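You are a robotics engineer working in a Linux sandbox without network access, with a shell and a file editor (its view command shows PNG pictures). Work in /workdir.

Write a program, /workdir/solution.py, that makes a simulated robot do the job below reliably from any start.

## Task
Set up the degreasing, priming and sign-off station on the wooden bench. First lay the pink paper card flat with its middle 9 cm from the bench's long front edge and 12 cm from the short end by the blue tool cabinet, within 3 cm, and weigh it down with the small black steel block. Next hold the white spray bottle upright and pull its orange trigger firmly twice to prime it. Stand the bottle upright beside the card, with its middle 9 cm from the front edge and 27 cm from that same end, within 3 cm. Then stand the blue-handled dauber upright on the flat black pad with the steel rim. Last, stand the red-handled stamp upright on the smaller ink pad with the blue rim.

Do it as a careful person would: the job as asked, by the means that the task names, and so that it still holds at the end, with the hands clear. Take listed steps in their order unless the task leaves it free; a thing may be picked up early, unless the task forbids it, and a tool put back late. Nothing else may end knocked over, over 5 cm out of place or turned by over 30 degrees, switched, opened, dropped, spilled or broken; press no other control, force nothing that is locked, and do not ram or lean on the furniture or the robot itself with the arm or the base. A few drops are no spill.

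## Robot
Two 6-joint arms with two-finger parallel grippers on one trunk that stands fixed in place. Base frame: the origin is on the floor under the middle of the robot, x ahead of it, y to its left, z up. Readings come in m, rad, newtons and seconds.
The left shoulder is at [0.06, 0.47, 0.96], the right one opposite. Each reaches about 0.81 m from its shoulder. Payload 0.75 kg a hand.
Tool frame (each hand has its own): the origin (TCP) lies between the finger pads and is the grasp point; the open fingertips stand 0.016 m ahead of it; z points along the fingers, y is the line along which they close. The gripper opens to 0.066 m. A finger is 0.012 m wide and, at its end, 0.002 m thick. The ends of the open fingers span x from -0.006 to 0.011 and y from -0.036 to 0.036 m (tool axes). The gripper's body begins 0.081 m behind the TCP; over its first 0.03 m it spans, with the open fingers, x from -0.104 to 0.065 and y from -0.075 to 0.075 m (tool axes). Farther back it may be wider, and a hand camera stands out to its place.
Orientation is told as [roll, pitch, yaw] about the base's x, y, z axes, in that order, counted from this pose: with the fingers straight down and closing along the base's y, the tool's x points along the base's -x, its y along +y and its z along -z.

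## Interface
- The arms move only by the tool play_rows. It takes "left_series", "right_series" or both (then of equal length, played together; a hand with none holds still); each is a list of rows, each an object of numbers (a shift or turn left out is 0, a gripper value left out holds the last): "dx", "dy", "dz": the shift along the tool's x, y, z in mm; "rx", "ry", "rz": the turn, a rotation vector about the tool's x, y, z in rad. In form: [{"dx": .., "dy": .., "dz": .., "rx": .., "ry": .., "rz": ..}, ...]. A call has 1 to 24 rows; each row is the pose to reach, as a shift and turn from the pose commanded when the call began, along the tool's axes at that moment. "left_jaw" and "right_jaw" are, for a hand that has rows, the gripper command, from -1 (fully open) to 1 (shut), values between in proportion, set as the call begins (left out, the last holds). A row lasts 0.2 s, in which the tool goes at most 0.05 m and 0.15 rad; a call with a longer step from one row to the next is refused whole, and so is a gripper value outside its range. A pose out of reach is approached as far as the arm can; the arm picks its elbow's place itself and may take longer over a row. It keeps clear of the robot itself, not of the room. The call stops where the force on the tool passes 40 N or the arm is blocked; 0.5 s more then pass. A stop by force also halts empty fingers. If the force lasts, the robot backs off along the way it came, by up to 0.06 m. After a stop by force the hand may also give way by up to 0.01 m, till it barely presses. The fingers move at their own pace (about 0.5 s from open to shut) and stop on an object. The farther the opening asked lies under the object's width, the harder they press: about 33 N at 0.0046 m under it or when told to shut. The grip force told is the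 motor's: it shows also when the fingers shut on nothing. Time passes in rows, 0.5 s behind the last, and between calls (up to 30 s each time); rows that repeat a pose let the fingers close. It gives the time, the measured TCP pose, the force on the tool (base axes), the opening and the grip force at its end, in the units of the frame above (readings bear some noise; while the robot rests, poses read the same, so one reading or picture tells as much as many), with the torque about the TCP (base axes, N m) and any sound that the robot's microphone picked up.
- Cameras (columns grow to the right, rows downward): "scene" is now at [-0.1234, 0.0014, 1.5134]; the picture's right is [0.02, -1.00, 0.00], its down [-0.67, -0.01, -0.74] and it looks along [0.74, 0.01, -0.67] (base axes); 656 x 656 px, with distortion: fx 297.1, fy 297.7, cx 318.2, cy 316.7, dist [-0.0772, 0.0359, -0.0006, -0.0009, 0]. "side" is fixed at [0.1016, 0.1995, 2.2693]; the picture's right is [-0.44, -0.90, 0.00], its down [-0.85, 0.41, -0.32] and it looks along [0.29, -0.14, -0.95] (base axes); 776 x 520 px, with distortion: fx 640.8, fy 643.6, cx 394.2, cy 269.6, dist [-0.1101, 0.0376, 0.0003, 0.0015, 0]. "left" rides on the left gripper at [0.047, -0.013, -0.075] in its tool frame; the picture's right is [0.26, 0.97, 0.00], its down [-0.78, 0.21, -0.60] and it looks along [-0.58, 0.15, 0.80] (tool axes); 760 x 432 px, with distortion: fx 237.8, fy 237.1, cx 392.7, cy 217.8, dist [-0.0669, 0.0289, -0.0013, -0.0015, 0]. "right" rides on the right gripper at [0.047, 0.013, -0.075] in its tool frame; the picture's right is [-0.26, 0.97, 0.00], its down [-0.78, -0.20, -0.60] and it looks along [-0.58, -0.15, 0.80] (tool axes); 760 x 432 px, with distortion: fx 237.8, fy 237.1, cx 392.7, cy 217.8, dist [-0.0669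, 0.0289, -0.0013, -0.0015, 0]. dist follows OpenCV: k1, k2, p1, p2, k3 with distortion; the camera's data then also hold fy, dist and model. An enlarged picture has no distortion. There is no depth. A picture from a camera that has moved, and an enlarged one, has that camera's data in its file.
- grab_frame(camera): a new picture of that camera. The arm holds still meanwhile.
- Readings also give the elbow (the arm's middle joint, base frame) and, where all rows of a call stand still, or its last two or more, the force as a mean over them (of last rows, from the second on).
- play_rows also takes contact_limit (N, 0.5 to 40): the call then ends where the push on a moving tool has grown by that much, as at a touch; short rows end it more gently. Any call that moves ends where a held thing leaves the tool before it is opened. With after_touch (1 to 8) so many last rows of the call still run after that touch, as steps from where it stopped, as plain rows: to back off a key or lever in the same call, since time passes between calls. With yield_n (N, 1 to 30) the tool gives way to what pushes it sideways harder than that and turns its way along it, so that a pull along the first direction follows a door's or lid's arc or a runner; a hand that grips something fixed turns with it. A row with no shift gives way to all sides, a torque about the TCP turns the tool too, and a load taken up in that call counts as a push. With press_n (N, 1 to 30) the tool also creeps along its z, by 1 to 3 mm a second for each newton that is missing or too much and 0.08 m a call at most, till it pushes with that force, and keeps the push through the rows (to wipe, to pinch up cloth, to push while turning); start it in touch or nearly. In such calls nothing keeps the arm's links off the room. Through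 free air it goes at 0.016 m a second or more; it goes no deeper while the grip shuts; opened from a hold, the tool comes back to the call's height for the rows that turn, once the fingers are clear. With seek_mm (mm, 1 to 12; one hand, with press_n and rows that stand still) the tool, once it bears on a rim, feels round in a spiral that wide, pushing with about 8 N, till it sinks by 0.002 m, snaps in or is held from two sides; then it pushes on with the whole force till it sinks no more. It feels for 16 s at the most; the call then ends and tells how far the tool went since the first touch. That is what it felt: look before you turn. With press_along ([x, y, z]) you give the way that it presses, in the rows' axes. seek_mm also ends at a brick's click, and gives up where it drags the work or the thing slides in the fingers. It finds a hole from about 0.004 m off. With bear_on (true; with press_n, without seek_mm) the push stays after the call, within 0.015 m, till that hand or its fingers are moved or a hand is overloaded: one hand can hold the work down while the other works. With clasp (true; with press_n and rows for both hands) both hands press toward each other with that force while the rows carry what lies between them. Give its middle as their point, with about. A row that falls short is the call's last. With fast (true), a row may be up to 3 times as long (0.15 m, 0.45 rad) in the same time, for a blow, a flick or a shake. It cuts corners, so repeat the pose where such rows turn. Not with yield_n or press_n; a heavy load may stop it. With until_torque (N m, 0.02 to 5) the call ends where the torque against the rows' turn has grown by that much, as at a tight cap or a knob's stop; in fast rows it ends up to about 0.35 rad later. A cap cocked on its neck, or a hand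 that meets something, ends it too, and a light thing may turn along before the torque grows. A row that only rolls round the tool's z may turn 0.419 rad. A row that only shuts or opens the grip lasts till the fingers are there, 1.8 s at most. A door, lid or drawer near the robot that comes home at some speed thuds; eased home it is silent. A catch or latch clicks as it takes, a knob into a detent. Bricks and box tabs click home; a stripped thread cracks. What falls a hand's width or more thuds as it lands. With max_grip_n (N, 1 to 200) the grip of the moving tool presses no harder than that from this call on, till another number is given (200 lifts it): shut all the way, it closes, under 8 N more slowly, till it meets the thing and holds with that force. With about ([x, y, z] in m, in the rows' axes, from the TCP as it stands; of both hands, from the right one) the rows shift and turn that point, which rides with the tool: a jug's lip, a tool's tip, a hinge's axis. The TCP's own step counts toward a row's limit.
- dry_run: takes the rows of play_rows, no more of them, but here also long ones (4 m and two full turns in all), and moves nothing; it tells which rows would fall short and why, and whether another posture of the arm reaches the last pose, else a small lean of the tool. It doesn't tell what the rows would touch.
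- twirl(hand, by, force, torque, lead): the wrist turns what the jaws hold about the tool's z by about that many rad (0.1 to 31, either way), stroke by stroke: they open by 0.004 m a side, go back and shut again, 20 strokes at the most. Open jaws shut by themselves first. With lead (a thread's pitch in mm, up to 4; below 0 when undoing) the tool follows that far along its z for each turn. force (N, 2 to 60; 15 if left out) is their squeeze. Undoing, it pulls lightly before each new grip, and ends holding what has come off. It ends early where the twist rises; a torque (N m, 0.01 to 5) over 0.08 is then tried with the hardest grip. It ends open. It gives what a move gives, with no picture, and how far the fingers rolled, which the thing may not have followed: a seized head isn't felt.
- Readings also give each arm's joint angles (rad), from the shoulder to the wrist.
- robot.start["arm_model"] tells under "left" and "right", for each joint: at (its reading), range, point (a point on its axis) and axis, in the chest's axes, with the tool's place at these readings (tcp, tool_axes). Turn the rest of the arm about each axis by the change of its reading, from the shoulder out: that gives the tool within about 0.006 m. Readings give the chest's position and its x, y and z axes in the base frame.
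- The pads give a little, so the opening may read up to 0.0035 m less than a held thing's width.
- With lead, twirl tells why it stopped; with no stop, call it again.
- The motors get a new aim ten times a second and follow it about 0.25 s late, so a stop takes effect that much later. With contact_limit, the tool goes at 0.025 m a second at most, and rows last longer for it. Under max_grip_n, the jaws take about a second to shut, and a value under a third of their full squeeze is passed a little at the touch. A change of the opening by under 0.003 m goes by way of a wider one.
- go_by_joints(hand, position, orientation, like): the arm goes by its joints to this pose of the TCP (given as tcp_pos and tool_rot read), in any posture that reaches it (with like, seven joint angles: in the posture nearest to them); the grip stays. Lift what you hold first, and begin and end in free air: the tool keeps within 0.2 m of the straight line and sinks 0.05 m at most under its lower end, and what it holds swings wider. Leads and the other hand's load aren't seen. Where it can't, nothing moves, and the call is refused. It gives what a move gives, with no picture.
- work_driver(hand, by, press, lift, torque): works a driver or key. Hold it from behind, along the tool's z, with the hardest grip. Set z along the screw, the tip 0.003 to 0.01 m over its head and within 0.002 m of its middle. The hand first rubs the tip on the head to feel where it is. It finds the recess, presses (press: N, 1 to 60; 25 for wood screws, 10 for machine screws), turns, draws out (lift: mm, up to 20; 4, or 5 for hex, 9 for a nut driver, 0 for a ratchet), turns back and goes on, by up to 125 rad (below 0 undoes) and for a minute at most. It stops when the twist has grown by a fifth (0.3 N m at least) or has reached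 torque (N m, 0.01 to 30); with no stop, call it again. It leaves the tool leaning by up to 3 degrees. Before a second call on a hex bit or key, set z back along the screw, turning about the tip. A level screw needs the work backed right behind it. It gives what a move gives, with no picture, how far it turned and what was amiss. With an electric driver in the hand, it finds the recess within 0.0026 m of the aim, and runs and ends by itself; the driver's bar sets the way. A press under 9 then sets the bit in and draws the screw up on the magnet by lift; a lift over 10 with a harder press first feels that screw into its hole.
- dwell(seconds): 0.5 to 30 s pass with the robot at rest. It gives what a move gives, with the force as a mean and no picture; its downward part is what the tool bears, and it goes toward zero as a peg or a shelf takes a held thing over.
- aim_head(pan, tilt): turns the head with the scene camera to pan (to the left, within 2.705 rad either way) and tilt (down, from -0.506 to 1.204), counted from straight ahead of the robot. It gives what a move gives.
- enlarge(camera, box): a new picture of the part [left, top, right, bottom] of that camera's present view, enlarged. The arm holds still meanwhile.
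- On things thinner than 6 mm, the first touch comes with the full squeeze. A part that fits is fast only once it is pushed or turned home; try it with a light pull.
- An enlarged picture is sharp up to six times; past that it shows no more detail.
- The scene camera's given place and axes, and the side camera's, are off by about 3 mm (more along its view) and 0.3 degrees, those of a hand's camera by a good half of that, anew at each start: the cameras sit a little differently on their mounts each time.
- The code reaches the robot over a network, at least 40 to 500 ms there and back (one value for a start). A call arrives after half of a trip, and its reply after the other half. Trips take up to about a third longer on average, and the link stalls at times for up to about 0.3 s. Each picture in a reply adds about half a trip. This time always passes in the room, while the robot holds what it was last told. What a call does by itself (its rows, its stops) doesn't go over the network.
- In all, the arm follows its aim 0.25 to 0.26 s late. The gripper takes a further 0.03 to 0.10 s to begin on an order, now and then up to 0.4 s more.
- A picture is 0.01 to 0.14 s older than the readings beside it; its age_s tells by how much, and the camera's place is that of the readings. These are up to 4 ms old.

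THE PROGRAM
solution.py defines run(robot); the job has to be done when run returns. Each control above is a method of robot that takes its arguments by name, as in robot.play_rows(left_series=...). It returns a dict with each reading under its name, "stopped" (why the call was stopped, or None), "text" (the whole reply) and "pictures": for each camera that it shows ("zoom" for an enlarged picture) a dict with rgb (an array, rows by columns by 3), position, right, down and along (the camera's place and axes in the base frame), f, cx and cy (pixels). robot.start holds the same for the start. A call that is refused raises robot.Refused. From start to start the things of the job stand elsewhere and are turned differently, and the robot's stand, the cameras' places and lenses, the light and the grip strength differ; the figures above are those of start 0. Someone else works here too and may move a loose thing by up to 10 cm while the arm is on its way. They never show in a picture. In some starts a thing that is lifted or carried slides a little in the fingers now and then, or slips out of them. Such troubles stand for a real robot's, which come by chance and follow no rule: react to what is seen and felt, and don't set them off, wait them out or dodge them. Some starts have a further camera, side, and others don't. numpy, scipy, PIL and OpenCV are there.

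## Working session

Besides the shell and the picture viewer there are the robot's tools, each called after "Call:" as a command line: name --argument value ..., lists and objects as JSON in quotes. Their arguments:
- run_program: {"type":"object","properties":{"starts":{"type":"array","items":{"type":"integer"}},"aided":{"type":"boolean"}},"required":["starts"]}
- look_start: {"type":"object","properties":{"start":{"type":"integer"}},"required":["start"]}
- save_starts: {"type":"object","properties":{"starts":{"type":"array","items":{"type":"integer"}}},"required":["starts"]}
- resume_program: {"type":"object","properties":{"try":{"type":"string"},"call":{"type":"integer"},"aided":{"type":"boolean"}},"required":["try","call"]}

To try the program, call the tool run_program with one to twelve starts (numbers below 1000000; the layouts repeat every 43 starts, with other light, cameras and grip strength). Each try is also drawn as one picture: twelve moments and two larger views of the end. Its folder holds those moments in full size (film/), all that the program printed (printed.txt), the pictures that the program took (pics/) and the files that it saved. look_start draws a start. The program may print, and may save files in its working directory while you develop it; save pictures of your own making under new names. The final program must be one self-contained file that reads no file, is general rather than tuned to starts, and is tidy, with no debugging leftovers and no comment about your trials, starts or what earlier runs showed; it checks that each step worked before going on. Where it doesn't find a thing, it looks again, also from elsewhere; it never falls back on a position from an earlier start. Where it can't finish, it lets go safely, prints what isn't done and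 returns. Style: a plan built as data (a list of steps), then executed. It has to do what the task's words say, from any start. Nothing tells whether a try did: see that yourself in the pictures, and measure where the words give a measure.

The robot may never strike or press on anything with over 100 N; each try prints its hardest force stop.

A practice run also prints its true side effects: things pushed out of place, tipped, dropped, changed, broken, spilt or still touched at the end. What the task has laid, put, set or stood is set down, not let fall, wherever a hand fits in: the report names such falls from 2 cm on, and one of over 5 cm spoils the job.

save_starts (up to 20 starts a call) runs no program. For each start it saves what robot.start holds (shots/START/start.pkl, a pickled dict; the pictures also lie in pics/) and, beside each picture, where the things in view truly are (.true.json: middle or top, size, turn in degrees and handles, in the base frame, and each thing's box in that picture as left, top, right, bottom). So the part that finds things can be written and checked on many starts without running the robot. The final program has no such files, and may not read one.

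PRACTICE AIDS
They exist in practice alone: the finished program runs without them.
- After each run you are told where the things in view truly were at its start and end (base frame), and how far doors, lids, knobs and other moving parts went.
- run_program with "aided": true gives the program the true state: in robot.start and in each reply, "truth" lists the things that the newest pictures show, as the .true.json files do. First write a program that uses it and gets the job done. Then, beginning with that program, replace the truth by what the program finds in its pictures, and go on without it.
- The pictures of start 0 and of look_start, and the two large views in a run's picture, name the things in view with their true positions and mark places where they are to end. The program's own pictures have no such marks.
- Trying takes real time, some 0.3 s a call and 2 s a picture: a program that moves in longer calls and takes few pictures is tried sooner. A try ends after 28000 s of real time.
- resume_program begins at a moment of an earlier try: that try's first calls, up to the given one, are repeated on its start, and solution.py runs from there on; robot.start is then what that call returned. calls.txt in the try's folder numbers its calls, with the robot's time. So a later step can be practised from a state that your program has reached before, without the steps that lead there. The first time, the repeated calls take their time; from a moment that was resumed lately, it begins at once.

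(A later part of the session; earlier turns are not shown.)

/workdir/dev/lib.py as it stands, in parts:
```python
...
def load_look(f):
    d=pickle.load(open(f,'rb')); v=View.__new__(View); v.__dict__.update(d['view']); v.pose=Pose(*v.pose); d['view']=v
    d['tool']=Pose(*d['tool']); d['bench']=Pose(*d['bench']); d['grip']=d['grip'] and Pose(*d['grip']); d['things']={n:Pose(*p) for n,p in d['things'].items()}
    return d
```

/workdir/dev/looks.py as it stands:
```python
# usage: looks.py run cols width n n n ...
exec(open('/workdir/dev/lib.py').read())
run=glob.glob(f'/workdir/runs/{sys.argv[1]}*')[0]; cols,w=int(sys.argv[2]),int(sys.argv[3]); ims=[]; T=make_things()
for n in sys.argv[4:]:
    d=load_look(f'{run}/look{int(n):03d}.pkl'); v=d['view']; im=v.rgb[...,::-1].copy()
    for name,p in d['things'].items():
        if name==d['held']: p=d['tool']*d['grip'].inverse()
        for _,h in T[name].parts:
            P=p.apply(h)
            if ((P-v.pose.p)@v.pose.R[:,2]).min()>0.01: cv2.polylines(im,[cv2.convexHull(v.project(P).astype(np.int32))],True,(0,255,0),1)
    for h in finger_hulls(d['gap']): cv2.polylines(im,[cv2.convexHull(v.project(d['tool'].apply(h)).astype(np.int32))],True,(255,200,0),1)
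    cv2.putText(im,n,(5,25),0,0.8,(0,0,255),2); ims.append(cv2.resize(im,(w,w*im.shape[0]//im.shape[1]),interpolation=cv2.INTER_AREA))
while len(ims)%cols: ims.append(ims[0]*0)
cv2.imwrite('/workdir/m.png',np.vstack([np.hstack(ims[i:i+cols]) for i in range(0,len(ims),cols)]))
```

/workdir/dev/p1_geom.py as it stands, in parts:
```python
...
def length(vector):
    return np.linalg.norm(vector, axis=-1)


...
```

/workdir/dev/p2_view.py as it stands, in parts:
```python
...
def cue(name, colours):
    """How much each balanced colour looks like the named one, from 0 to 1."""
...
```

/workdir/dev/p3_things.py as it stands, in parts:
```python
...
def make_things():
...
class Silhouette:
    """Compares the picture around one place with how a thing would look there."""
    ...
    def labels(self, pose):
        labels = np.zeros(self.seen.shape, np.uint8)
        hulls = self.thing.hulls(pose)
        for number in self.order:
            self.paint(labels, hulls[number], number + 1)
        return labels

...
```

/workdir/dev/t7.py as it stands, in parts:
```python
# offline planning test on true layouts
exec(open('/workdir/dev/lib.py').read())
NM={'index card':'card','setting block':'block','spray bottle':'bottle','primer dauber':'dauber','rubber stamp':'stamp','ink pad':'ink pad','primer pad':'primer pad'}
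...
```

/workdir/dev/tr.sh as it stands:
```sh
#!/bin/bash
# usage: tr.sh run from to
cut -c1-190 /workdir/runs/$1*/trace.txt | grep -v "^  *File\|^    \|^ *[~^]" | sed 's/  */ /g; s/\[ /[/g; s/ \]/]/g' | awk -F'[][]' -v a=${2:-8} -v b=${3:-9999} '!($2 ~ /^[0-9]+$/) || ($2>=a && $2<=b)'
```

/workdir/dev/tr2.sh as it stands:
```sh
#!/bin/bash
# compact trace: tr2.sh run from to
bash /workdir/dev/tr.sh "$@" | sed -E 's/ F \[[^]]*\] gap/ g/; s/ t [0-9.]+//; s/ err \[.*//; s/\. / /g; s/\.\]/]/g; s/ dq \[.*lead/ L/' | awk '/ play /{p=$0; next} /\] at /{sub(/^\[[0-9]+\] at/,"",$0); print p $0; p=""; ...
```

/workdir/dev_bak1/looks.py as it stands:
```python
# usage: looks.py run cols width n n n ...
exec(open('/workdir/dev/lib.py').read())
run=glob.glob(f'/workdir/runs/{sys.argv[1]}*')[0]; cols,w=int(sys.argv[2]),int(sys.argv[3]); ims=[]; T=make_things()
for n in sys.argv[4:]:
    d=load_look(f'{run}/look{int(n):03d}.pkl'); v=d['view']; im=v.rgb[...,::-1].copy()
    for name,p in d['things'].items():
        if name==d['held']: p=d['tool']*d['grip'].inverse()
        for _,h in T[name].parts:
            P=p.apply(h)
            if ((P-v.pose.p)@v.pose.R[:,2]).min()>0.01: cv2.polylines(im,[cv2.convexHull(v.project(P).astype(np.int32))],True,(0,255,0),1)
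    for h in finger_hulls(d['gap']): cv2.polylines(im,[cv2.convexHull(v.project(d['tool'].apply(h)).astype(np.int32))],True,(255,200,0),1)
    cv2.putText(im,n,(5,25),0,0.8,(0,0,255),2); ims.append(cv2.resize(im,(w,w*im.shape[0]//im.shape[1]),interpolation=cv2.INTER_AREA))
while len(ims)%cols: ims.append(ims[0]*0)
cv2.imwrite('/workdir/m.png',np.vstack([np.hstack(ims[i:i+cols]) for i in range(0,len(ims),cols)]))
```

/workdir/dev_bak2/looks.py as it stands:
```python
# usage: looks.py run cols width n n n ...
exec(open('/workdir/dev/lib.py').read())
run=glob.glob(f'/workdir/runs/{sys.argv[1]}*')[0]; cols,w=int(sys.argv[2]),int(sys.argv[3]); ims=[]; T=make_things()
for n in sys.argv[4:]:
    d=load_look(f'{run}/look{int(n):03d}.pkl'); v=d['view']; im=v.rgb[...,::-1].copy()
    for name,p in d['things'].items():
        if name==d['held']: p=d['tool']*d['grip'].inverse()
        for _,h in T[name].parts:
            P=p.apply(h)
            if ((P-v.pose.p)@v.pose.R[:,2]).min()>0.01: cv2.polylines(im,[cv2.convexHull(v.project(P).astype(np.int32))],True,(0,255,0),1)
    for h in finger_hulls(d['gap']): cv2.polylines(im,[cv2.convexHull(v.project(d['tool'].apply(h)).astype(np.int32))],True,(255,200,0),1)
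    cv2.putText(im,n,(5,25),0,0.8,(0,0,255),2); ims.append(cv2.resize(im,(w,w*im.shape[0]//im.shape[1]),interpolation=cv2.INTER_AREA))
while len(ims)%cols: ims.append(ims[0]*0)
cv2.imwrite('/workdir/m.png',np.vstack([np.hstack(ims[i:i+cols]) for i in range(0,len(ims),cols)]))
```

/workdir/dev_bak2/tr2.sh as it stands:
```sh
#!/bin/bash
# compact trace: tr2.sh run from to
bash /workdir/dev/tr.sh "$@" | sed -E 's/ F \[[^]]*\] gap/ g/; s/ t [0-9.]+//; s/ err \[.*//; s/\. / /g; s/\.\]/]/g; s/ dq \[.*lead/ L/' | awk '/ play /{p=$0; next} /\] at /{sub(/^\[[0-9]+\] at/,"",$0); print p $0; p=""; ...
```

Call:
run_program --starts '[9,5,8,12,21,34]' --aided true

```text
start 9: the program ran to its end; ended at 379 s after 201 calls; force stops 0; side effects: none; picture: runs/020_start9/film.png
truly, at the start (base frame, m): index card middle [0.434, -0.218, 0.901], turned 180.0 degrees; fitting bench top top [0.73, 0.75, 0.9], turned -90.0 degrees; setting block middle [0.43, -0.42, 0.912], turned 180.0 degrees; spray bottle middle [0.427, -0.023, 1.035], turned 90.0 degrees; spray bottle trigger middle [0.427, -0.059, 1.125], turned to -0.0 degrees (shut 0.0, open 20.0); primer dauber middle [0.487, 0.369, 0.942], turned 170.0 degrees; primer pad middle [0.451, 0.137, 0.909], turned -49.0 degrees; rubber stamp middle [0.409, -0.353, 0.939], turned 79.0 degrees; ink pad middle [0.558, -0.408, 0.907], turned -74.0 degrees; plastic cup middle [0.5, 0.46, 0.95], turned 180.0 degrees; kitchen scale tare button middle [0.464, 0.625, 0.919], slid to -0.0 (shut 0.0, open 0.002); adhesive nozzle middle [0.64, 0.405, 0.93], turned 180.0 degrees; kitchen scale middle [0.55, 0.68, 0.909], turned -90.0 degrees; adhesive nozzle middle [0.67, 0.485, 0.93], turned 180.0 degrees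; warming oven door middle [0.711, -0.234, 1.215], turned to 0.0 degrees (shut 0.0, open 110.0); warming oven heat dial middle [0.694, -0.34, 0.972], turned to -0.0 degrees (shut 0.0, open 270.0)
truly, at the end (base frame, m): index card middle [0.469, -0.323, 0.901], turned 180.0 degrees; fitting bench top top [0.73, 0.75, 0.9], turned -90.0 degrees; setting block middle [0.472, -0.325, 0.915], turned 120.0 degrees; spray bottle middle [0.476, -0.18, 1.035], turned 97.0 degrees; spray bottle trigger middle [0.48, -0.216, 1.125], turned to -0.0 degrees (shut 0.0, open 20.0); primer dauber middle [0.452, 0.137, 0.961], turned 130.0 degrees; primer pad middle [0.451, 0.137, 0.909], turned -49.0 degrees; rubber stamp middle [0.56, -0.408, 0.953], turned 105.0 degrees; ink pad middle [0.558, -0.408, 0.907], turned -74.0 degrees; plastic cup middle [0.5, 0.46, 0.95], turned 180.0 degrees; kitchen scale tare button middle [0.464, 0.625, 0.919], slid to -0.0 (shut 0.0, open 0.002); kitchen scale middle [0.55, 0.68, 0.909], turned -90.0 degrees; adhesive nozzle middle [0.64, 0.405, 0.93], turned 180.0 degrees
truly, parts that move: spray bottle trigger turns from 0 (shut) to 20 (open) degrees: -0 at the start, -0 to 20 on the way, -0 at the end; kitchen scale tare button slides from 0 (shut) to 2 (open) mm: -0 at the start, -0 to -0 on the way, -0 at the end; warming oven door turns from 0 (shut) to 110 (open) degrees: 0 at the start, 0 to 0 on the way, 0 at the end; warming oven heat dial turns from 0 (shut) to 270 (open) degrees: -0 at the start, -0 to -0 on the way, -0 at the end; right fitting bench drawer slides from 0 (shut) to 465 (open) mm: 0 at the start, 0 to 0 on the way, 0 at the end
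Setback while trying to hold the bottle upright and pull its trigger twice: the left hand does not see the bottle.
Setback while trying to hold the bottle upright and pull its trigger twice: the left hand does not see the bottle.
All steps are done.

start 5: the program ran to its end; ended at 314 s after 181 calls; force stops 0; side effects: spray tipped; spray on the floor; spray was dropped, not set down; picture: runs/020_start5/film.png
truly, at the start (base frame, m): index card middle [0.507, -0.148, 0.901], turned 180.0 degrees; fitting bench top top [0.78, 0.8, 0.9], turned -90.0 degrees; setting block middle [0.48, -0.37, 0.912], turned 180.0 degrees; spray bottle middle [0.468, 0.069, 1.035], turned 90.0 degrees; spray bottle trigger middle [0.468, 0.033, 1.125], turned to -0.0 degrees (shut 0.0, open 20.0); primer dauber middle [0.581, 0.343, 0.942], turned 39.0 degrees; primer pad middle [0.54, 0.21, 0.909], turned -69.0 degrees; rubber stamp middle [0.713, -0.347, 0.939], turned 36.0 degrees; ink pad middle [0.55, -0.285, 0.907], turned 73.0 degrees
truly, at the end (base frame, m): index card middle [0.502, -0.278, 0.901], turned -180.0 degrees; fitting bench top top [0.78, 0.8, 0.9], turned -90.0 degrees; setting block middle [0.487, -0.278, 0.915], turned -120.0 degrees; spray bottle middle [0.343, -0.553, 0.028], turned 2.0 degrees; spray bottle trigger middle [0.31, -0.645, 0.028], turned to -0.0 degrees (shut 0.0, open 20.0); primer dauber middle [0.581, 0.343, 0.942], turned 39.0 degrees; primer pad middle [0.54, 0.21, 0.909], turned -69.0 degrees; rubber stamp middle [0.713, -0.347, 0.939], turned 36.0 degrees; ink pad middle [0.59, -0.283, 0.908], turned 83.0 degrees; plastic cup middle [0.55, 0.51, 0.95], turned 180.0 degrees; kitchen scale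 tare button middle [0.514, 0.675, 0.919], slid to -0.0 (shut 0.0, open 0.002)
truly, parts that move: spray bottle trigger turns from 0 (shut) to 20 (open) degrees: -0 at the start, -0 to 20 on the way, -0 at the end; kitchen scale tare button slides from 0 (shut) to 2 (open) mm: -0 at the start, -0 to -0 on the way, -0 at the end; warming oven heat dial turns from 0 (shut) to 270 (open) degrees: -0 at the start, -0 to -0 on the way, -0 at the end; warming oven door turns from 0 (shut) to 110 (open) degrees: 0 at the start, 0 to 0 on the way, 0 at the end; right fitting bench drawer slides from 0 (shut) to 465 (open) mm: 0 at the start, 0 to 0 on the way, 0 at the end
Setback while trying to lay the card at its place: the right hand does not see the ink pad.
Setback while trying to stand the bottle beside the card: the right hand does not see the bottle.
Setback while trying to stand the bottle beside the card: the bottle does not stay in its place.
Setback while trying to stand the bottle beside the card: the right hand does not see the bottle.
Setback while trying to stand the bottle beside the card: the right hand does not see the bottle.
Setback while trying to stand the bottle beside the card: the right hand does not see the bottle.
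Stopped: 5 attempts to stand the bottle beside the card failed.
Not done: stand the bottle beside the card; stand the dauber on the primer pad; stand the stamp on the ink pad.

start 8: the program ran to its end; ended at 128 s after 66 calls; force stops 0; side effects: none; picture: runs/020_start8/film.png
truly, at the start (base frame, m): index card middle [0.567, -0.18, 0.901], turned -180.0 degrees; fitting bench top top [0.83, 0.75, 0.9], turned -90.0 degrees; setting block middle [0.53, -0.42, 0.912], turned -180.0 degrees; spray bottle middle [0.522, -0.082, 1.035], turned 90.0 degrees; spray bottle trigger middle [0.522, -0.118, 1.125], turned to -0.0 degrees (shut 0.0, open 20.0); primer dauber middle [0.544, 0.274, 0.942], turned 59.0 degrees; primer pad middle [0.572, 0.152, 0.909], turned -117.0 degrees; rubber stamp middle [0.565, -0.301, 0.939], turned 125.0 degrees; ink pad middle [0.733, -0.234, 0.907], turned -83.0 degrees; plastic cup middle [0.6, 0.46, 0.95], turned -180.0 degrees; kitchen scale tare button middle [0.564, 0.625, 0.919], slid to -0.0 (shut 0.0, open 0.002); kitchen scale middle [0.65, 0.68, 0.909], turned -90.0 degrees; adhesive nozzle middle [0.74, 0.405, 0.93], turned -180.0 degrees; adhesive nozzle middle [0.77, 0.485, 0.93], turned -180.0 degrees
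truly, at the end (base frame, m): index card middle [0.553, -0.26, 0.901], turned -177.0 degrees; fitting bench top top [0.83, 0.75, 0.9], turned -90.0 degrees; setting block middle [0.53, -0.42, 0.912], turned -180.0 degrees; spray bottle middle [0.522, -0.082, 1.035], turned 90.0 degrees; spray bottle trigger middle [0.522, -0.118, 1.125], turned to -0.0 degrees (shut 0.0, open 20.0); primer dauber middle [0.544, 0.274, 0.942], turned 59.0 degrees; primer pad middle [0.572, 0.152, 0.909], turned -117.0 degrees; rubber stamp middle [0.725, -0.368, 0.939], turned 119.0 degrees; ink pad middle [0.733, -0.234, 0.907], turned -83.0 degrees; kitchen scale tare button middle [0.564, 0.625, 0.919], slid to -0.0 (shut 0.0, open 0.002); plastic cup middle [0.6, 0.46, 0.95], turned -180.0 degrees
truly, parts that move: spray bottle trigger turns from 0 (shut) to 20 (open) degrees: -0 at the start, -0 to -0 on the way, -0 at the end; kitchen scale tare button slides from 0 (shut) to 2 (open) mm: -0 at the start, -0 to -0 on the way, -0 at the end; warming oven heat dial turns from 0 (shut) to 270 (open) degrees: -0 at the start, -0 to -0 on the way, -0 at the end; warming oven door turns from 0 (shut) to 110 (open) degrees: 0 at the start, 0 to 0 on the way, 0 at the end; right fitting bench drawer slides from 0 (shut) to 465 (open) mm: 0 at the start, 0 to 0 on the way, 0 at the end
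Setback while trying to lay the card at its place: the right hand does not see the card.
Setback while trying to lay the card at its place: the right hand does not see the card.
Setback while trying to lay the card at its place: the right hand does not see the card.
Setback while trying to lay the card at its place: the right hand does not see the card.
Setback while trying to lay the card at its place: the right hand does not see the card.
Stopped: 5 attempts to lay the card at its place failed.
Not done: lay the card at its place; weigh the card down with the block; hold the bottle upright and pull its trigger twice; stand the bottle beside the card; stand the dauber on the primer pad; stand the stamp on the ink pad.

start 12: the program ran to its end; ended at 277 s after 162 calls; force stops 0; side effects: none; picture: runs/020_start12/film.png
truly, at the start (base frame, m): index card middle [0.431, -0.214, 0.901], turned -180.0 degrees; fitting bench top top [0.73, 0.8, 0.9], turned -90.0 degrees; setting block middle [0.466, -0.381, 0.912], turned 107.0 degrees; spray bottle middle [0.44, -0.043, 1.035], turned 90.0 degrees; spray bottle trigger middle [0.44, -0.079, 1.125], turned to -0.0 degrees (shut 0.0, open 20.0); primer dauber middle [0.501, 0.254, 0.942], turned 130.0 degrees; primer pad middle [0.508, 0.112, 0.909], turned -80.0 degrees; rubber stamp middle [0.598, -0.354, 0.939], turned 121.0 degrees; ink pad middle [0.563, -0.238, 0.907], turned 174.0 degrees; plastic cup middle [0.5, 0.51, 0.95], turned -180.0 degrees; kitchen scale tare button middle [0.464, 0.675, 0.919], slid to -0.0 (shut 0.0, open 0.002); adhesive nozzle middle [0.64, 0.455, 0.93], turned -180.0 degrees; adhesive nozzle middle [0.67, 0.535, 0.93], turned -180.0 degrees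; kitchen scale middle [0.55, 0.73, 0.909], turned -90.0 degrees; sponge middle [0.7, 0.35, 0.916]; adhesive nozzle middle [0.745, 0.48, 0.93], turned -180.0 degrees
truly, at the end (base frame, m): index card middle [0.458, -0.28, 0.901], turned 179.0 degrees; fitting bench top top [0.73, 0.8, 0.9], turned -90.0 degrees; setting block middle [0.46, -0.277, 0.915], turned 118.0 degrees; spray bottle middle [0.477, -0.125, 1.035], turned 102.0 degrees; spray bottle trigger middle [0.485, -0.161, 1.125], turned to -0.0 degrees (shut 0.0, open 20.0); primer dauber middle [0.509, 0.113, 0.961], turned 97.0 degrees; primer pad middle [0.508, 0.112, 0.909], turned -80.0 degrees; rubber stamp middle [0.581, -0.219, 0.953], turned 145.0 degrees; ink pad middle [0.581, -0.222, 0.907], turned 174.0 degrees; plastic cup middle [0.5, 0.51, 0.95], turned -180.0 degrees; kitchen scale tare button middle [0.464, 0.675, 0.919], slid to -0.0 (shut 0.0, open 0.002); kitchen scale middle [0.55, 0.73, 0.909], turned -90.0 degrees; adhesive nozzle middle [0.64, 0.455, 0.93], turned -180.0 degrees
truly, parts that move: spray bottle trigger turns from 0 (shut) to 20 (open) degrees: -0 at the start, -0 to 20 on the way, -0 at the end; kitchen scale tare button slides from 0 (shut) to 2 (open) mm: -0 at the start, -0 to -0 on the way, -0 at the end; warming oven door turns from 0 (shut) to 110 (open) degrees: 0 at the start, 0 to 0 on the way, 0 at the end; warming oven heat dial turns from 0 (shut) to 270 (open) degrees: -0 at the start, -0 to -0 on the way, -0 at the end; right fitting bench drawer slides from 0 (shut) to 465 (open) mm: 0 at the start, 0 to 0 on the way, 0 at the end
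All steps are done.

start 21: the program ran to its end; ended at 310 s after 192 calls; force stops 0; side effects: none; picture: runs/020_start21/film.png
truly, at the start (base frame, m): index card middle [0.47, -0.07, 0.901], turned -180.0 degrees; fitting bench top top [0.73, 0.85, 0.9], turned -90.0 degrees; setting block middle [0.449, -0.323, 0.912], turned 168.0 degrees; spray bottle middle [0.43, 0.047, 1.035], turned 90.0 degrees; spray bottle trigger middle [0.43, 0.011, 1.125], turned to -0.0 degrees (shut 0.0, open 20.0); primer dauber middle [0.425, 0.345, 0.942], turned 118.0 degrees; primer pad middle [0.512, 0.32, 0.909], turned 90.0 degrees; rubber stamp middle [0.601, -0.203, 0.939], turned 109.0 degrees; ink pad middle [0.458, -0.245, 0.907], turned -172.0 degrees; warming oven door middle [0.711, -0.134, 1.215], turned to 0.0 degrees (shut 0.0, open 110.0); warming oven heat dial middle [0.694, -0.24, 0.972], turned to -0.0 degrees (shut 0.0, open 270.0)
truly, at the end (base frame, m): index card middle [0.475, -0.213, 0.901], turned 178.0 degrees; fitting bench top top [0.73, 0.85, 0.9], turned -90.0 degrees; setting block middle [0.478, -0.199, 0.915], turned 179.0 degrees; spray bottle middle [0.473, -0.069, 1.035], turned 82.0 degrees; spray bottle trigger middle [0.468, -0.105, 1.125], turned to -0.0 degrees (shut 0.0, open 20.0); primer dauber middle [0.515, 0.319, 0.961], turned 93.0 degrees; primer pad middle [0.512, 0.32, 0.909], turned 90.0 degrees; rubber stamp middle [0.462, -0.286, 0.953], turned 168.0 degrees; ink pad middle [0.461, -0.286, 0.907], turned 178.0 degrees; plastic cup middle [0.5, 0.56, 0.95], turned -180.0 degrees; kitchen scale tare button middle [0.464, 0.725, 0.919], slid to -0.0 (shut 0.0, open 0.002); adhesive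 nozzle middle [0.64, 0.505, 0.93], turned -180.0 degrees; kitchen scale middle [0.55, 0.78, 0.909], turned -90.0 degrees
truly, parts that move: spray bottle trigger turns from 0 (shut) to 20 (open) degrees: -0 at the start, -0 to 20 on the way, -0 at the end; warming oven door turns from 0 (shut) to 110 (open) degrees: 0 at the start, 0 to 0 on the way, 0 at the end; warming oven heat dial turns from 0 (shut) to 270 (open) degrees: -0 at the start, -0 to -0 on the way, -0 at the end; kitchen scale tare button slides from 0 (shut) to 2 (open) mm: -0 at the start, -0 to -0 on the way, -0 at the end; right fitting bench drawer slides from 0 (shut) to 465 (open) mm: 0 at the start, 0 to 0 on the way, 0 at the end
Setback while trying to lay the card at its place: no way was found to move the ink pad.
All steps are done.

start 34: the program ran to its end; ended at 300 s after 192 calls; force stops 0; side effects: ink pad was pushed out of place; picture: runs/020_start34/film.png
truly, at the start (base frame, m): index card middle [0.429, -0.249, 0.901], turned 180.0 degrees; fitting bench top top [0.73, 0.85, 0.9], turned -90.0 degrees; setting block middle [0.404, -0.326, 0.912], turned -87.0 degrees; spray bottle middle [0.411, -0.034, 1.035], turned 90.0 degrees; spray bottle trigger middle [0.411, -0.07, 1.125], turned to -0.0 degrees (shut 0.0, open 20.0); primer dauber middle [0.478, 0.397, 0.942], turned -159.0 degrees; primer pad middle [0.436, 0.135, 0.909], turned -123.0 degrees; rubber stamp middle [0.592, -0.32, 0.939], turned 140.0 degrees; ink pad middle [0.666, -0.196, 0.907], turned 36.0 degrees; warming oven door middle [0.711, -0.134, 1.215], turned to 0.0 degrees (shut 0.0, open 110.0); warming oven heat dial middle [0.694, -0.24, 0.972], turned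 to -0.0 degrees (shut 0.0, open 270.0)
truly, at the end (base frame, m): index card middle [0.477, -0.229, 0.901], turned -180.0 degrees; fitting bench top top [0.73, 0.85, 0.9], turned -90.0 degrees; setting block middle [0.478, -0.227, 0.915], turned -89.0 degrees; spray bottle middle [0.475, -0.073, 1.035], turned 73.0 degrees; spray bottle trigger middle [0.464, -0.108, 1.125], turned to -0.0 degrees (shut 0.0, open 20.0); primer dauber middle [0.436, 0.135, 0.961], turned -134.0 degrees; primer pad middle [0.436, 0.135, 0.909], turned -123.0 degrees; rubber stamp middle [0.671, -0.198, 0.939], turned 140.0 degrees; ink pad middle [0.701, -0.143, 0.907], turned 50.0 degrees; plastic cup middle [0.5, 0.56, 0.95], turned 180.0 degrees; kitchen scale tare button middle [0.464, 0.725, 0.919], slid to -0.0 (shut 0.0, open 0.002); kitchen scale middle [0.55, 0.78, 0.909], turned -90.0 degrees; adhesive nozzle middle [0.64, 0.505, 0.93], turned 180.0 degrees
truly, parts that move: spray bottle trigger turns from 0 (shut) to 20 (open) degrees: -0 at the start, -0 to 20 on the way, -0 at the end; warming oven door turns from 0 (shut) to 110 (open) degrees: 0 at the start, 0 to 0 on the way, 0 at the end; warming oven heat dial turns from 0 (shut) to 270 (open) degrees: -0 at the start, -0 to -0 on the way, -0 at the end; kitchen scale tare button slides from 0 (shut) to 2 (open) mm: -0 at the start, -0 to -0 on the way, -0 at the end; right fitting bench drawer slides from 0 (shut) to 465 (open) mm: 0 at the start, 0 to 0 on the way, 0 at the end
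Setback while trying to hold the bottle upright and pull its trigger twice: the left hand does not see the bottle.
Setback while trying to hold the bottle upright and pull its trigger twice: the trigger is not to be seen.
Setback while trying to stand the stamp on the ink pad: no way was found to move the stamp.
All steps are done.
```

```bash
cd /workdir; grep -n "STEP\|TROUBLE\|FAILED\|choose" runs/020_start5/trace.txt | cut -c1-140 | tail -32
```

```text
115:[53] STEP weigh the card down with the block
116:[53] choose block right head 0 tilt 0 top False turn 58 goal [ 55.2 119.4   1. ] lift 19.0 0.4
117:[53] choose block right head 0 tilt 0 top False turn 58 goal [ 55.2 119.4   1. ] lift 19.0 0.4
136:[63] choose block right head -117 tilt 1 top True turn 59 goal [ 55.2 119.4   1. ] lift 19.0 0.0
151:[70] STEP put the ink pad back, if it was in the way
152:[70] choose ink pad right head 43 tilt 30 top True turn 40 goal [155.7 113.9   0. ] lift 20.0 0.2
153:[70] choose ink pad right head 43 tilt 30 top True turn 40 goal [155.7 113.9   0. ] lift 20.0 0.2
179:[84] choose ink pad right head 44 tilt 29 top True turn 41 goal [155.7 113.9   0. ] lift 20.0 0.0
193:[91] STEP hold the bottle upright and pull its trigger twice
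194:[91] choose bottle left head -89 tilt 90 top True turn 10 goal [ 67.2 355.7   0. ] lift 24.0 0.2
195:[91] choose bottle left head -79 tilt 90 top True turn 0 goal [ 67.2 355.7   0. ] lift 24.0 0.3
223:[107] choose bottle left head -83 tilt 90 top True turn 5 goal [ 67.2 355.7   0. ] lift 24.0 0.1
262:[129] STEP stand the bottle beside the card
270:[133] choose bottle right head 88 tilt 90 top True turn 10 goal [ 90. 270.   0.] lift 24.0 0.7
271:[133] choose bottle right head 88 tilt 90 top True turn 10 goal [ 90. 270.   0.] lift 24.0 0.7
283:[139] TROUBLE the right hand does not see the bottle
299:[144] choose bottle right head 90 tilt 90 top True turn 10 goal [ 90. 270.   0.] lift 24.0 0.4
300:[144] choose bottle right head 98 tilt 90 top True turn 0 goal [ 99.9 260.1   0. ] lift 24.0 1.1
305:[146] choose bottle left head -77 tilt 90 top True turn 10 goal [ 69.4 344.3   0. ] lift 24.0 0.3
313:[150] choose bottle right head 96 tilt 90 top True turn 0 goal [ 99.9 279.9   0. ] lift 24.0 0.9
320:[153] choose bottle right head 79 tilt 90 top True turn 20 goal [ 90. 270.   0.] lift 24.0 1.0
325:[155] TROUBLE the bottle does not stay in its place
342:[160] choose bottle right head 97 tilt 90 top True turn 10 goal [ 76. 270.   0.] lift 24.0 3.7
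343:[160] choose bottle right head 87 tilt 80 top True turn 10 goal [ 90. 270.   0.] lift 24.0 0.9
348:[162] TROUBLE the right hand does not see the bottle
365:[167] choose bottle right head 87 tilt 80 top True turn 10 goal [ 90. 270.   0.] lift 24.0 1.0
366:[167] choose bottle right head 87 tilt 90 top True turn 10 goal [ 90. 270.   0.] lift 24.0 0.7
371:[169] TROUBLE the right hand does not see the bottle
388:[174] choose bottle right head 87 tilt 80 top True turn 10 goal [ 90. 270.   0.] lift 24.0 1.1
389:[174] choose bottle right head 87 tilt 90 top True turn 10 goal [ 90. 270.   0.] lift 24.0 0.8
394:[176] TROUBLE the right hand does not see the bottle
411:[181] TROUBLE 5 attempts to stand the bottle beside the card failed
```

View /workdir/runs/020_start5/film.png

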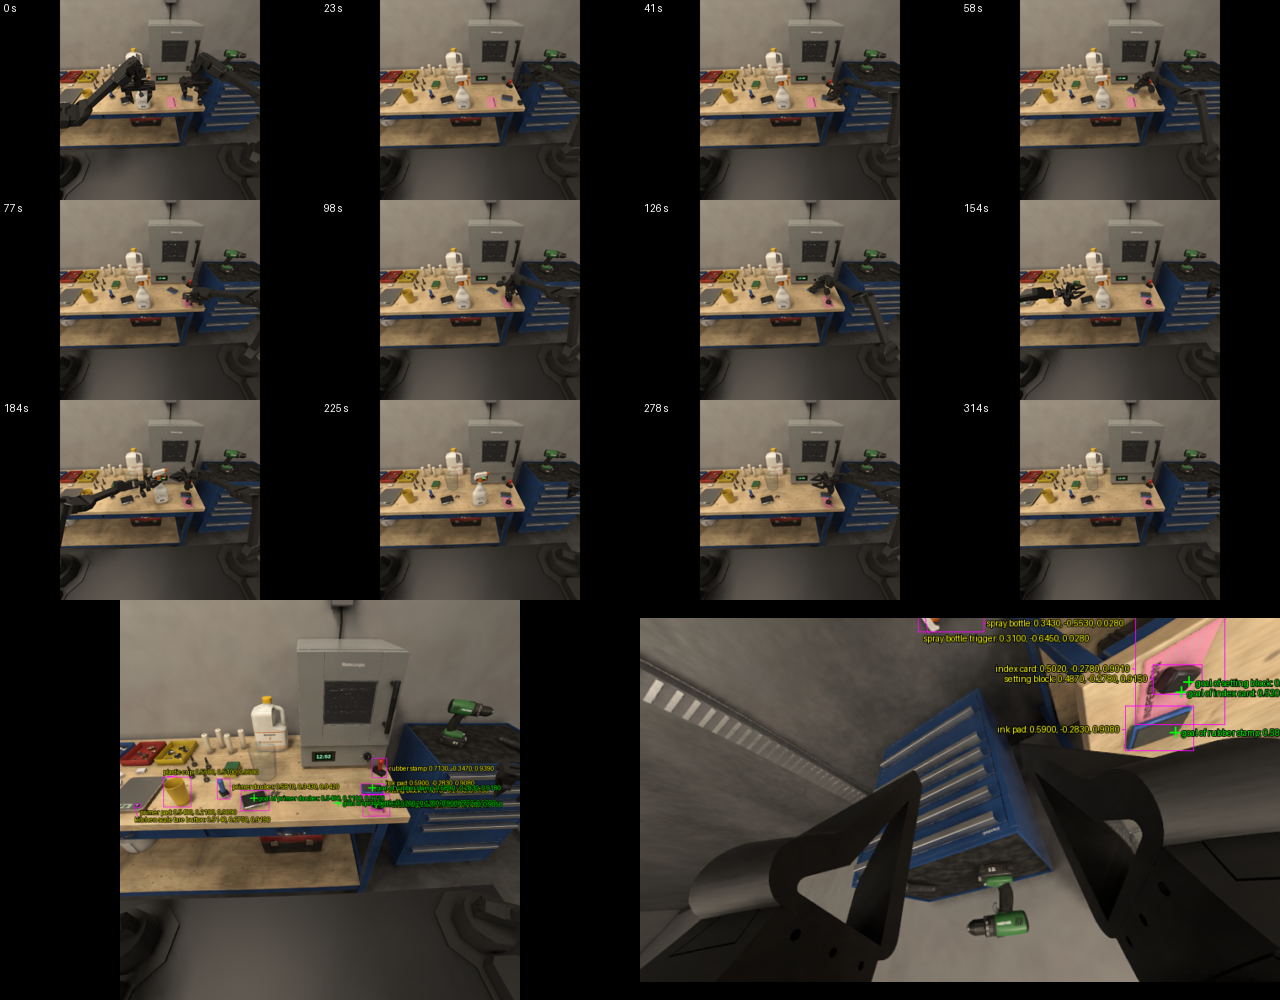

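```bash
cd /workdir; bash dev/tr2.sh 020_start5 133 156 | grep -v "fit \(card\|stamp\|dauber\|ink\|primer\|block\)"; ls runs/020_start5/look1[3-5]*; python3 dev/looks.py 020_start5 3 500 137 139 146 150 153 155
```

```text
[133] look left fix [0 0 0] [0 0 0]
[133] fit bottle 0.89 0.61 moved [-7.5 -3] 5 true [0.4 1.8]
[133] choose bottle right head 88 tilt 90 top True turn 10 goal [90 270 0] lift 24.0 0.7
[133] choose bottle right head 88 tilt 90 top True turn 10 goal [90 270 0] lift 24.0 0.7
[134] play l 22 g 0.0454 0.1  [270.2 540.7 247.3] miss [0.3 5 0.3] [-1 -0 0.1] L [43 -16 6 -42 -1 36]
[136] play r 19 g 0.0551 0.0  [487.1 -159.3 192.2] miss [-10.1 15.8 1.2] [-0.4 0.4 3.3] L [4 3 -5 6 -7 4]
[137] look right fix [0 0 0] [0 0 0]
[137] fit bottle 0.5 0.78 moved [0.7 8.9] 5 true [1.1 10.7]
[138] play r 6 g 0.0551 0.0  [507.2 -100.4 190.1] miss [1.8 -0.2 -0.9] [0.2 0.3 -0.4] L [4 0 -6 -1 -3 5]
[139] look right fix [0 0 0] [0 0 0]
[139] fit bottle 0.19 0.67 moved [-0.9 -2.1] 0 true [0.2 8.6]
[139] TROUBLE the right hand does not see the bottle
[140] play r 21 g 0.0551 0.2  [278.2 -543.7 245.5] miss [-1.5 -1.9 -3.1] [0.7 -0.5 0.2] L [30 -14 -7 -34 18 24]
[144] fit bottle 0.87 0.74 moved [-2 0.4] -2 true [-0.1 2.4]
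[144] choose bottle right head 90 tilt 90 top True turn 10 goal [90 270 0] lift 24.0 0.4
[144] choose bottle right head 98 tilt 90 top True turn 0 goal [99.9 260.1 0] lift 24.0 1.1
[145] play r 19 g 0.0551 0.0  [504.3 -159.3 188.5] miss [-13 14.2 -2.5] [-1.5 0.9 3.3] L [3 5 -7 7 -6 0]
[146] look right fix [0.2 0 0.2] [0.1 -0 -0]
[146] fit bottle 0.42 0.56 moved [-25 106] 15 true [-25.2 108.4]
[146] choose bottle left head -77 tilt 90 top True turn 10 goal [69.4 344.3 0] lift 24.0 0.3
[147] play r 20 g 0.0551 0.1  [278.8 -543.7 247.9] miss [-1.1 -2 -0.6] [0.9 -0.6 0.6] L [36 -14 2 -34 8 31]
[149] play l 20 g 0.0558 0.0  [429.2 157.1 184.5] miss [-18.6 -19 -6.5] [1.2 2.4 -3.4] L [6 18 -4 4 -9 1]
[150] look left fix [0.3 0.9 -1.2] [0.1 0 0]
[150] fit bottle 0.76 0.52 moved [26.6 -105.6] -9 true [1.4 2.8]
[150] choose bottle right head 96 tilt 90 top True turn 0 goal [99.9 279.9 0] lift 24.0 0.9
[151] play l 21 g 0.0558 0.1  [272.7 538.4 247] miss [2.4 2.2 0.1] [-1.4 -0.2 -0.3] L [37 -18 -13 -41 -1 25]
[152] play r 19 g 0.0551 0.0  [500.5 -152.1 184.9] miss [-15.9 21.3 -6.1] [-1.8 2 3.5] L [3 7 -11 5 -5 4]
[153] look right fix [0 -0.3 0.2] [0.1 -0 0]
[153] fit bottle 0.29 0.67 moved [-5.6 32.6] 0 true [-4.2 35.4]
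[153] choose bottle right head 79 tilt 90 top True turn 20 goal [90 270 0] lift 24.0 1.0
[154] play r 4 g 0.0553 0.4  [455.4 -74 195.7] miss [1.9 -0.3 4.7] [0.2 -0.4 0.1] L [7 -37 18 14 -8 -15]
[155] look right fix [0 0 0] [0 0 0]
[155] fit bottle 0.62 0.4 moved [25 -76.4] 38 true [14.4 16.7]
[155] TROUBLE the bottle does not stay in its place
[156] play r 21 g 0.0555 0.0 {'heard': 'thud, thud'} [281.1 -539.4 242.8] miss [1 2.4 -5.6] [1.4 -0.2 1.2] L [21 -15 -2 -31 14 16]
runs/020_start5/look133.pkl
runs/020_start5/look137.pkl
runs/020_start5/look139.pkl
runs/020_start5/look146.pkl
runs/020_start5/look150.pkl
runs/020_start5/look153.pkl
runs/020_start5/look155.pkl
```

View /workdir/m.png

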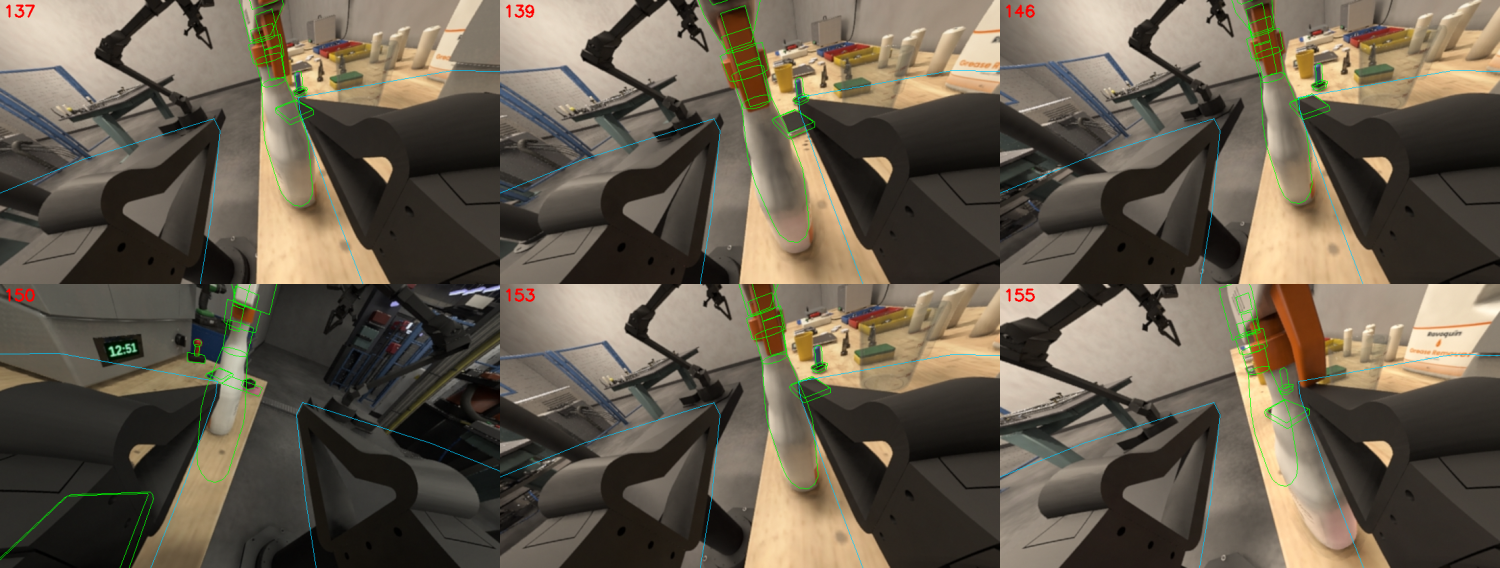

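```bash
cd /workdir; cat > dev/t10.py <<'EOF'
# colour statistics inside the true bottle body and on wood round it, for all saved looks
exec(open('/workdir/dev/lib.py').read())
T=make_things(); b=T['bottle']; ims=[]
for f in sorted(glob.glob('/workdir/runs/0[12][089]_*/look*.pkl')):
    d=load_look(f); t=d['truth'].get('bottle')
    if not t or 'bottle' not in d['things'] or d['held']: continue
    pose=d['things']['bottle']; v=d['view']
    if length(pose.p[:2]-d['tool'].p[:2])>0.14 or d['tool'].p[2]<1.06 or length(pose.p[:2]-np.array(t['centre'][:2]))>0.012: continue
    s=Silhouette(v,b,pose,d['bench'],[],slack=0.02); L=s.labels(pose)
    inside=cv2.erode((L==1).astype(np.uint8),np.ones((9,9)))>0
    out=(cv2.dilate(L,np.ones((9,9)))==0)&s.seen&s.on_bench
    c=s.colours[inside&s.seen&s.on_bench]; w=s.colours[out]
    if len(c)<50 or len(w)<50: continue
    P=lambda x:np.percentile(x,[10,50,90]).round(2)
    print(f[14:-4].replace('start','').ljust(16),d['side'][0],'r/b',P(c[:,0]/c[:,2]),'g/b',P(c[:,1]/c[:,2]),'g',P(c[:,1]),'| wood r/b',P(w[:,0]/w[:,2]),'g/b',P(w[:,1]/w[:,2]),'white',cue('white',c).mean().round(2),cue('white',w).mean().round(2))
EOF
python3 dev/t10.py | awk 'NR%3==0' | head -40
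```

```text
018_0/look062    l r/b [1.1  1.12 1.18] g/b [1.07 1.08 1.12] g [0.62 0.72 0.77] | wood r/b [1.31 1.55 1.58] g/b [1.16 1.31 1.33] white 0.99 0.03
019_2/look048    l r/b [1.06 1.13 1.2 ] g/b [1.05 1.09 1.12] g [0.57 0.77 0.87] | wood r/b [1.5  1.53 1.58] g/b [1.29 1.31 1.34] white 0.99 0.0
019_2/look061    r r/b [1.12 1.15 1.27] g/b [1.07 1.09 1.12] g [0.34 0.46 0.69] | wood r/b [1.43 1.54 1.71] g/b [1.24 1.31 1.38] white 0.81 0.0
019_4/look088    l r/b [1.1  1.12 1.19] g/b [1.07 1.09 1.12] g [0.62 0.75 0.85] | wood r/b [1.47 1.52 1.55] g/b [1.27 1.3  1.32] white 1.0 0.01
019_4/look099    r r/b [1.09 1.12 1.26] g/b [1.06 1.07 1.11] g [0.27 0.32 0.47] | wood r/b [1.44 1.52 1.57] g/b [1.25 1.28 1.31] white 0.35 0.01
020_12/look084   l r/b [1.09 1.12 1.18] g/b [1.06 1.07 1.1 ] g [0.62 0.76 0.86] | wood r/b [1.48 1.52 1.56] g/b [1.27 1.29 1.31] white 1.0 0.0
020_12/look096   r r/b [1.11 1.16 1.24] g/b [1.08 1.09 1.13] g [0.3  0.37 0.5 ] | wood r/b [1.41 1.5  1.59] g/b [1.23 1.29 1.33] white 0.59 0.02
020_21/look118   l r/b [1.07 1.09 1.16] g/b [1.04 1.06 1.09] g [0.62 0.73 0.87] | wood r/b [1.48 1.53 1.57] g/b [1.27 1.29 1.31] white 1.0 0.01
020_21/look129   r r/b [1.08 1.1  1.18] g/b [1.04 1.05 1.07] g [0.33 0.47 0.71] | wood r/b [1.4  1.51 1.6 ] g/b [1.22 1.26 1.3 ] white 0.85 0.01
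020_34/look058   l r/b [1.1  1.12 1.18] g/b [1.07 1.08 1.11] g [0.62 0.76 0.84] | wood r/b [1.5  1.56 1.59] g/b [1.3  1.32 1.34] white 1.0 0.0
020_34/look071   r r/b [1.12 1.15 1.26] g/b [1.08 1.09 1.12] g [0.29 0.37 0.52] | wood r/b [1.19 1.51 1.63] g/b [1.11 1.3  1.35] white 0.53 0.05
020_34/look102   l r/b [1.1  1.12 1.21] g/b [1.07 1.08 1.13] g [0.59 0.67 0.71] | wood r/b [1.49 1.55 1.63] g/b [1.29 1.31 1.34] white 0.97 0.0
020_34/look124   l r/b [1.11 1.13 1.19] g/b [1.07 1.08 1.11] g [0.64 0.71 0.75] | wood r/b [1.5  1.54 1.62] g/b [1.29 1.32 1.34] white 1.0 0.0
020_5/look102    l r/b [1.07 1.09 1.15] g/b [1.05 1.06 1.09] g [0.61 0.73 0.78] | wood r/b [1.52 1.56 1.59] g/b [1.29 1.31 1.33] white 1.0 0.0
020_5/look133    l r/b [1.09 1.14 1.41] g/b [1.06 1.08 1.23] g [0.48 0.64 0.77] | wood r/b [1.39 1.55 1.59] g/b [1.15 1.31 1.33] white 0.83 0.07
020_5/look146    r r/b [1.19 1.29 1.44] g/b [1.1  1.15 1.23] g [0.29 0.35 0.45] | wood r/b [1.33 1.53 1.96] g/b [1.18 1.29 1.48] white 0.25 0.05
020_9/look082    l r/b [1.11 1.14 1.23] g/b [1.07 1.09 1.13] g [0.56 0.73 0.83] | wood r/b [1.53 1.56 1.64] g/b [1.29 1.31 1.35] white 0.97 0.0
020_9/look109    l r/b [1.07 1.1  1.14] g/b [1.05 1.06 1.09] g [0.66 0.74 0.87] | wood r/b [1.4  1.53 1.58] g/b [1.22 1.3  1.33] white 1.0 0.04
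020_9/look120    r r/b [1.12 1.14 1.23] g/b [1.07 1.09 1.14] g [0.34 0.46 0.58] | wood r/b [1.15 1.53 1.63] g/b [1.09 1.3  1.35] white 0.82 0.05
020_9/look149    r r/b [1.11 1.13 1.24] g/b [1.07 1.09 1.13] g [0.24 0.36 0.5 ] | wood r/b [1.44 1.52 1.65] g/b [1.26 1.3  1.36] white 0.53 0.01
```

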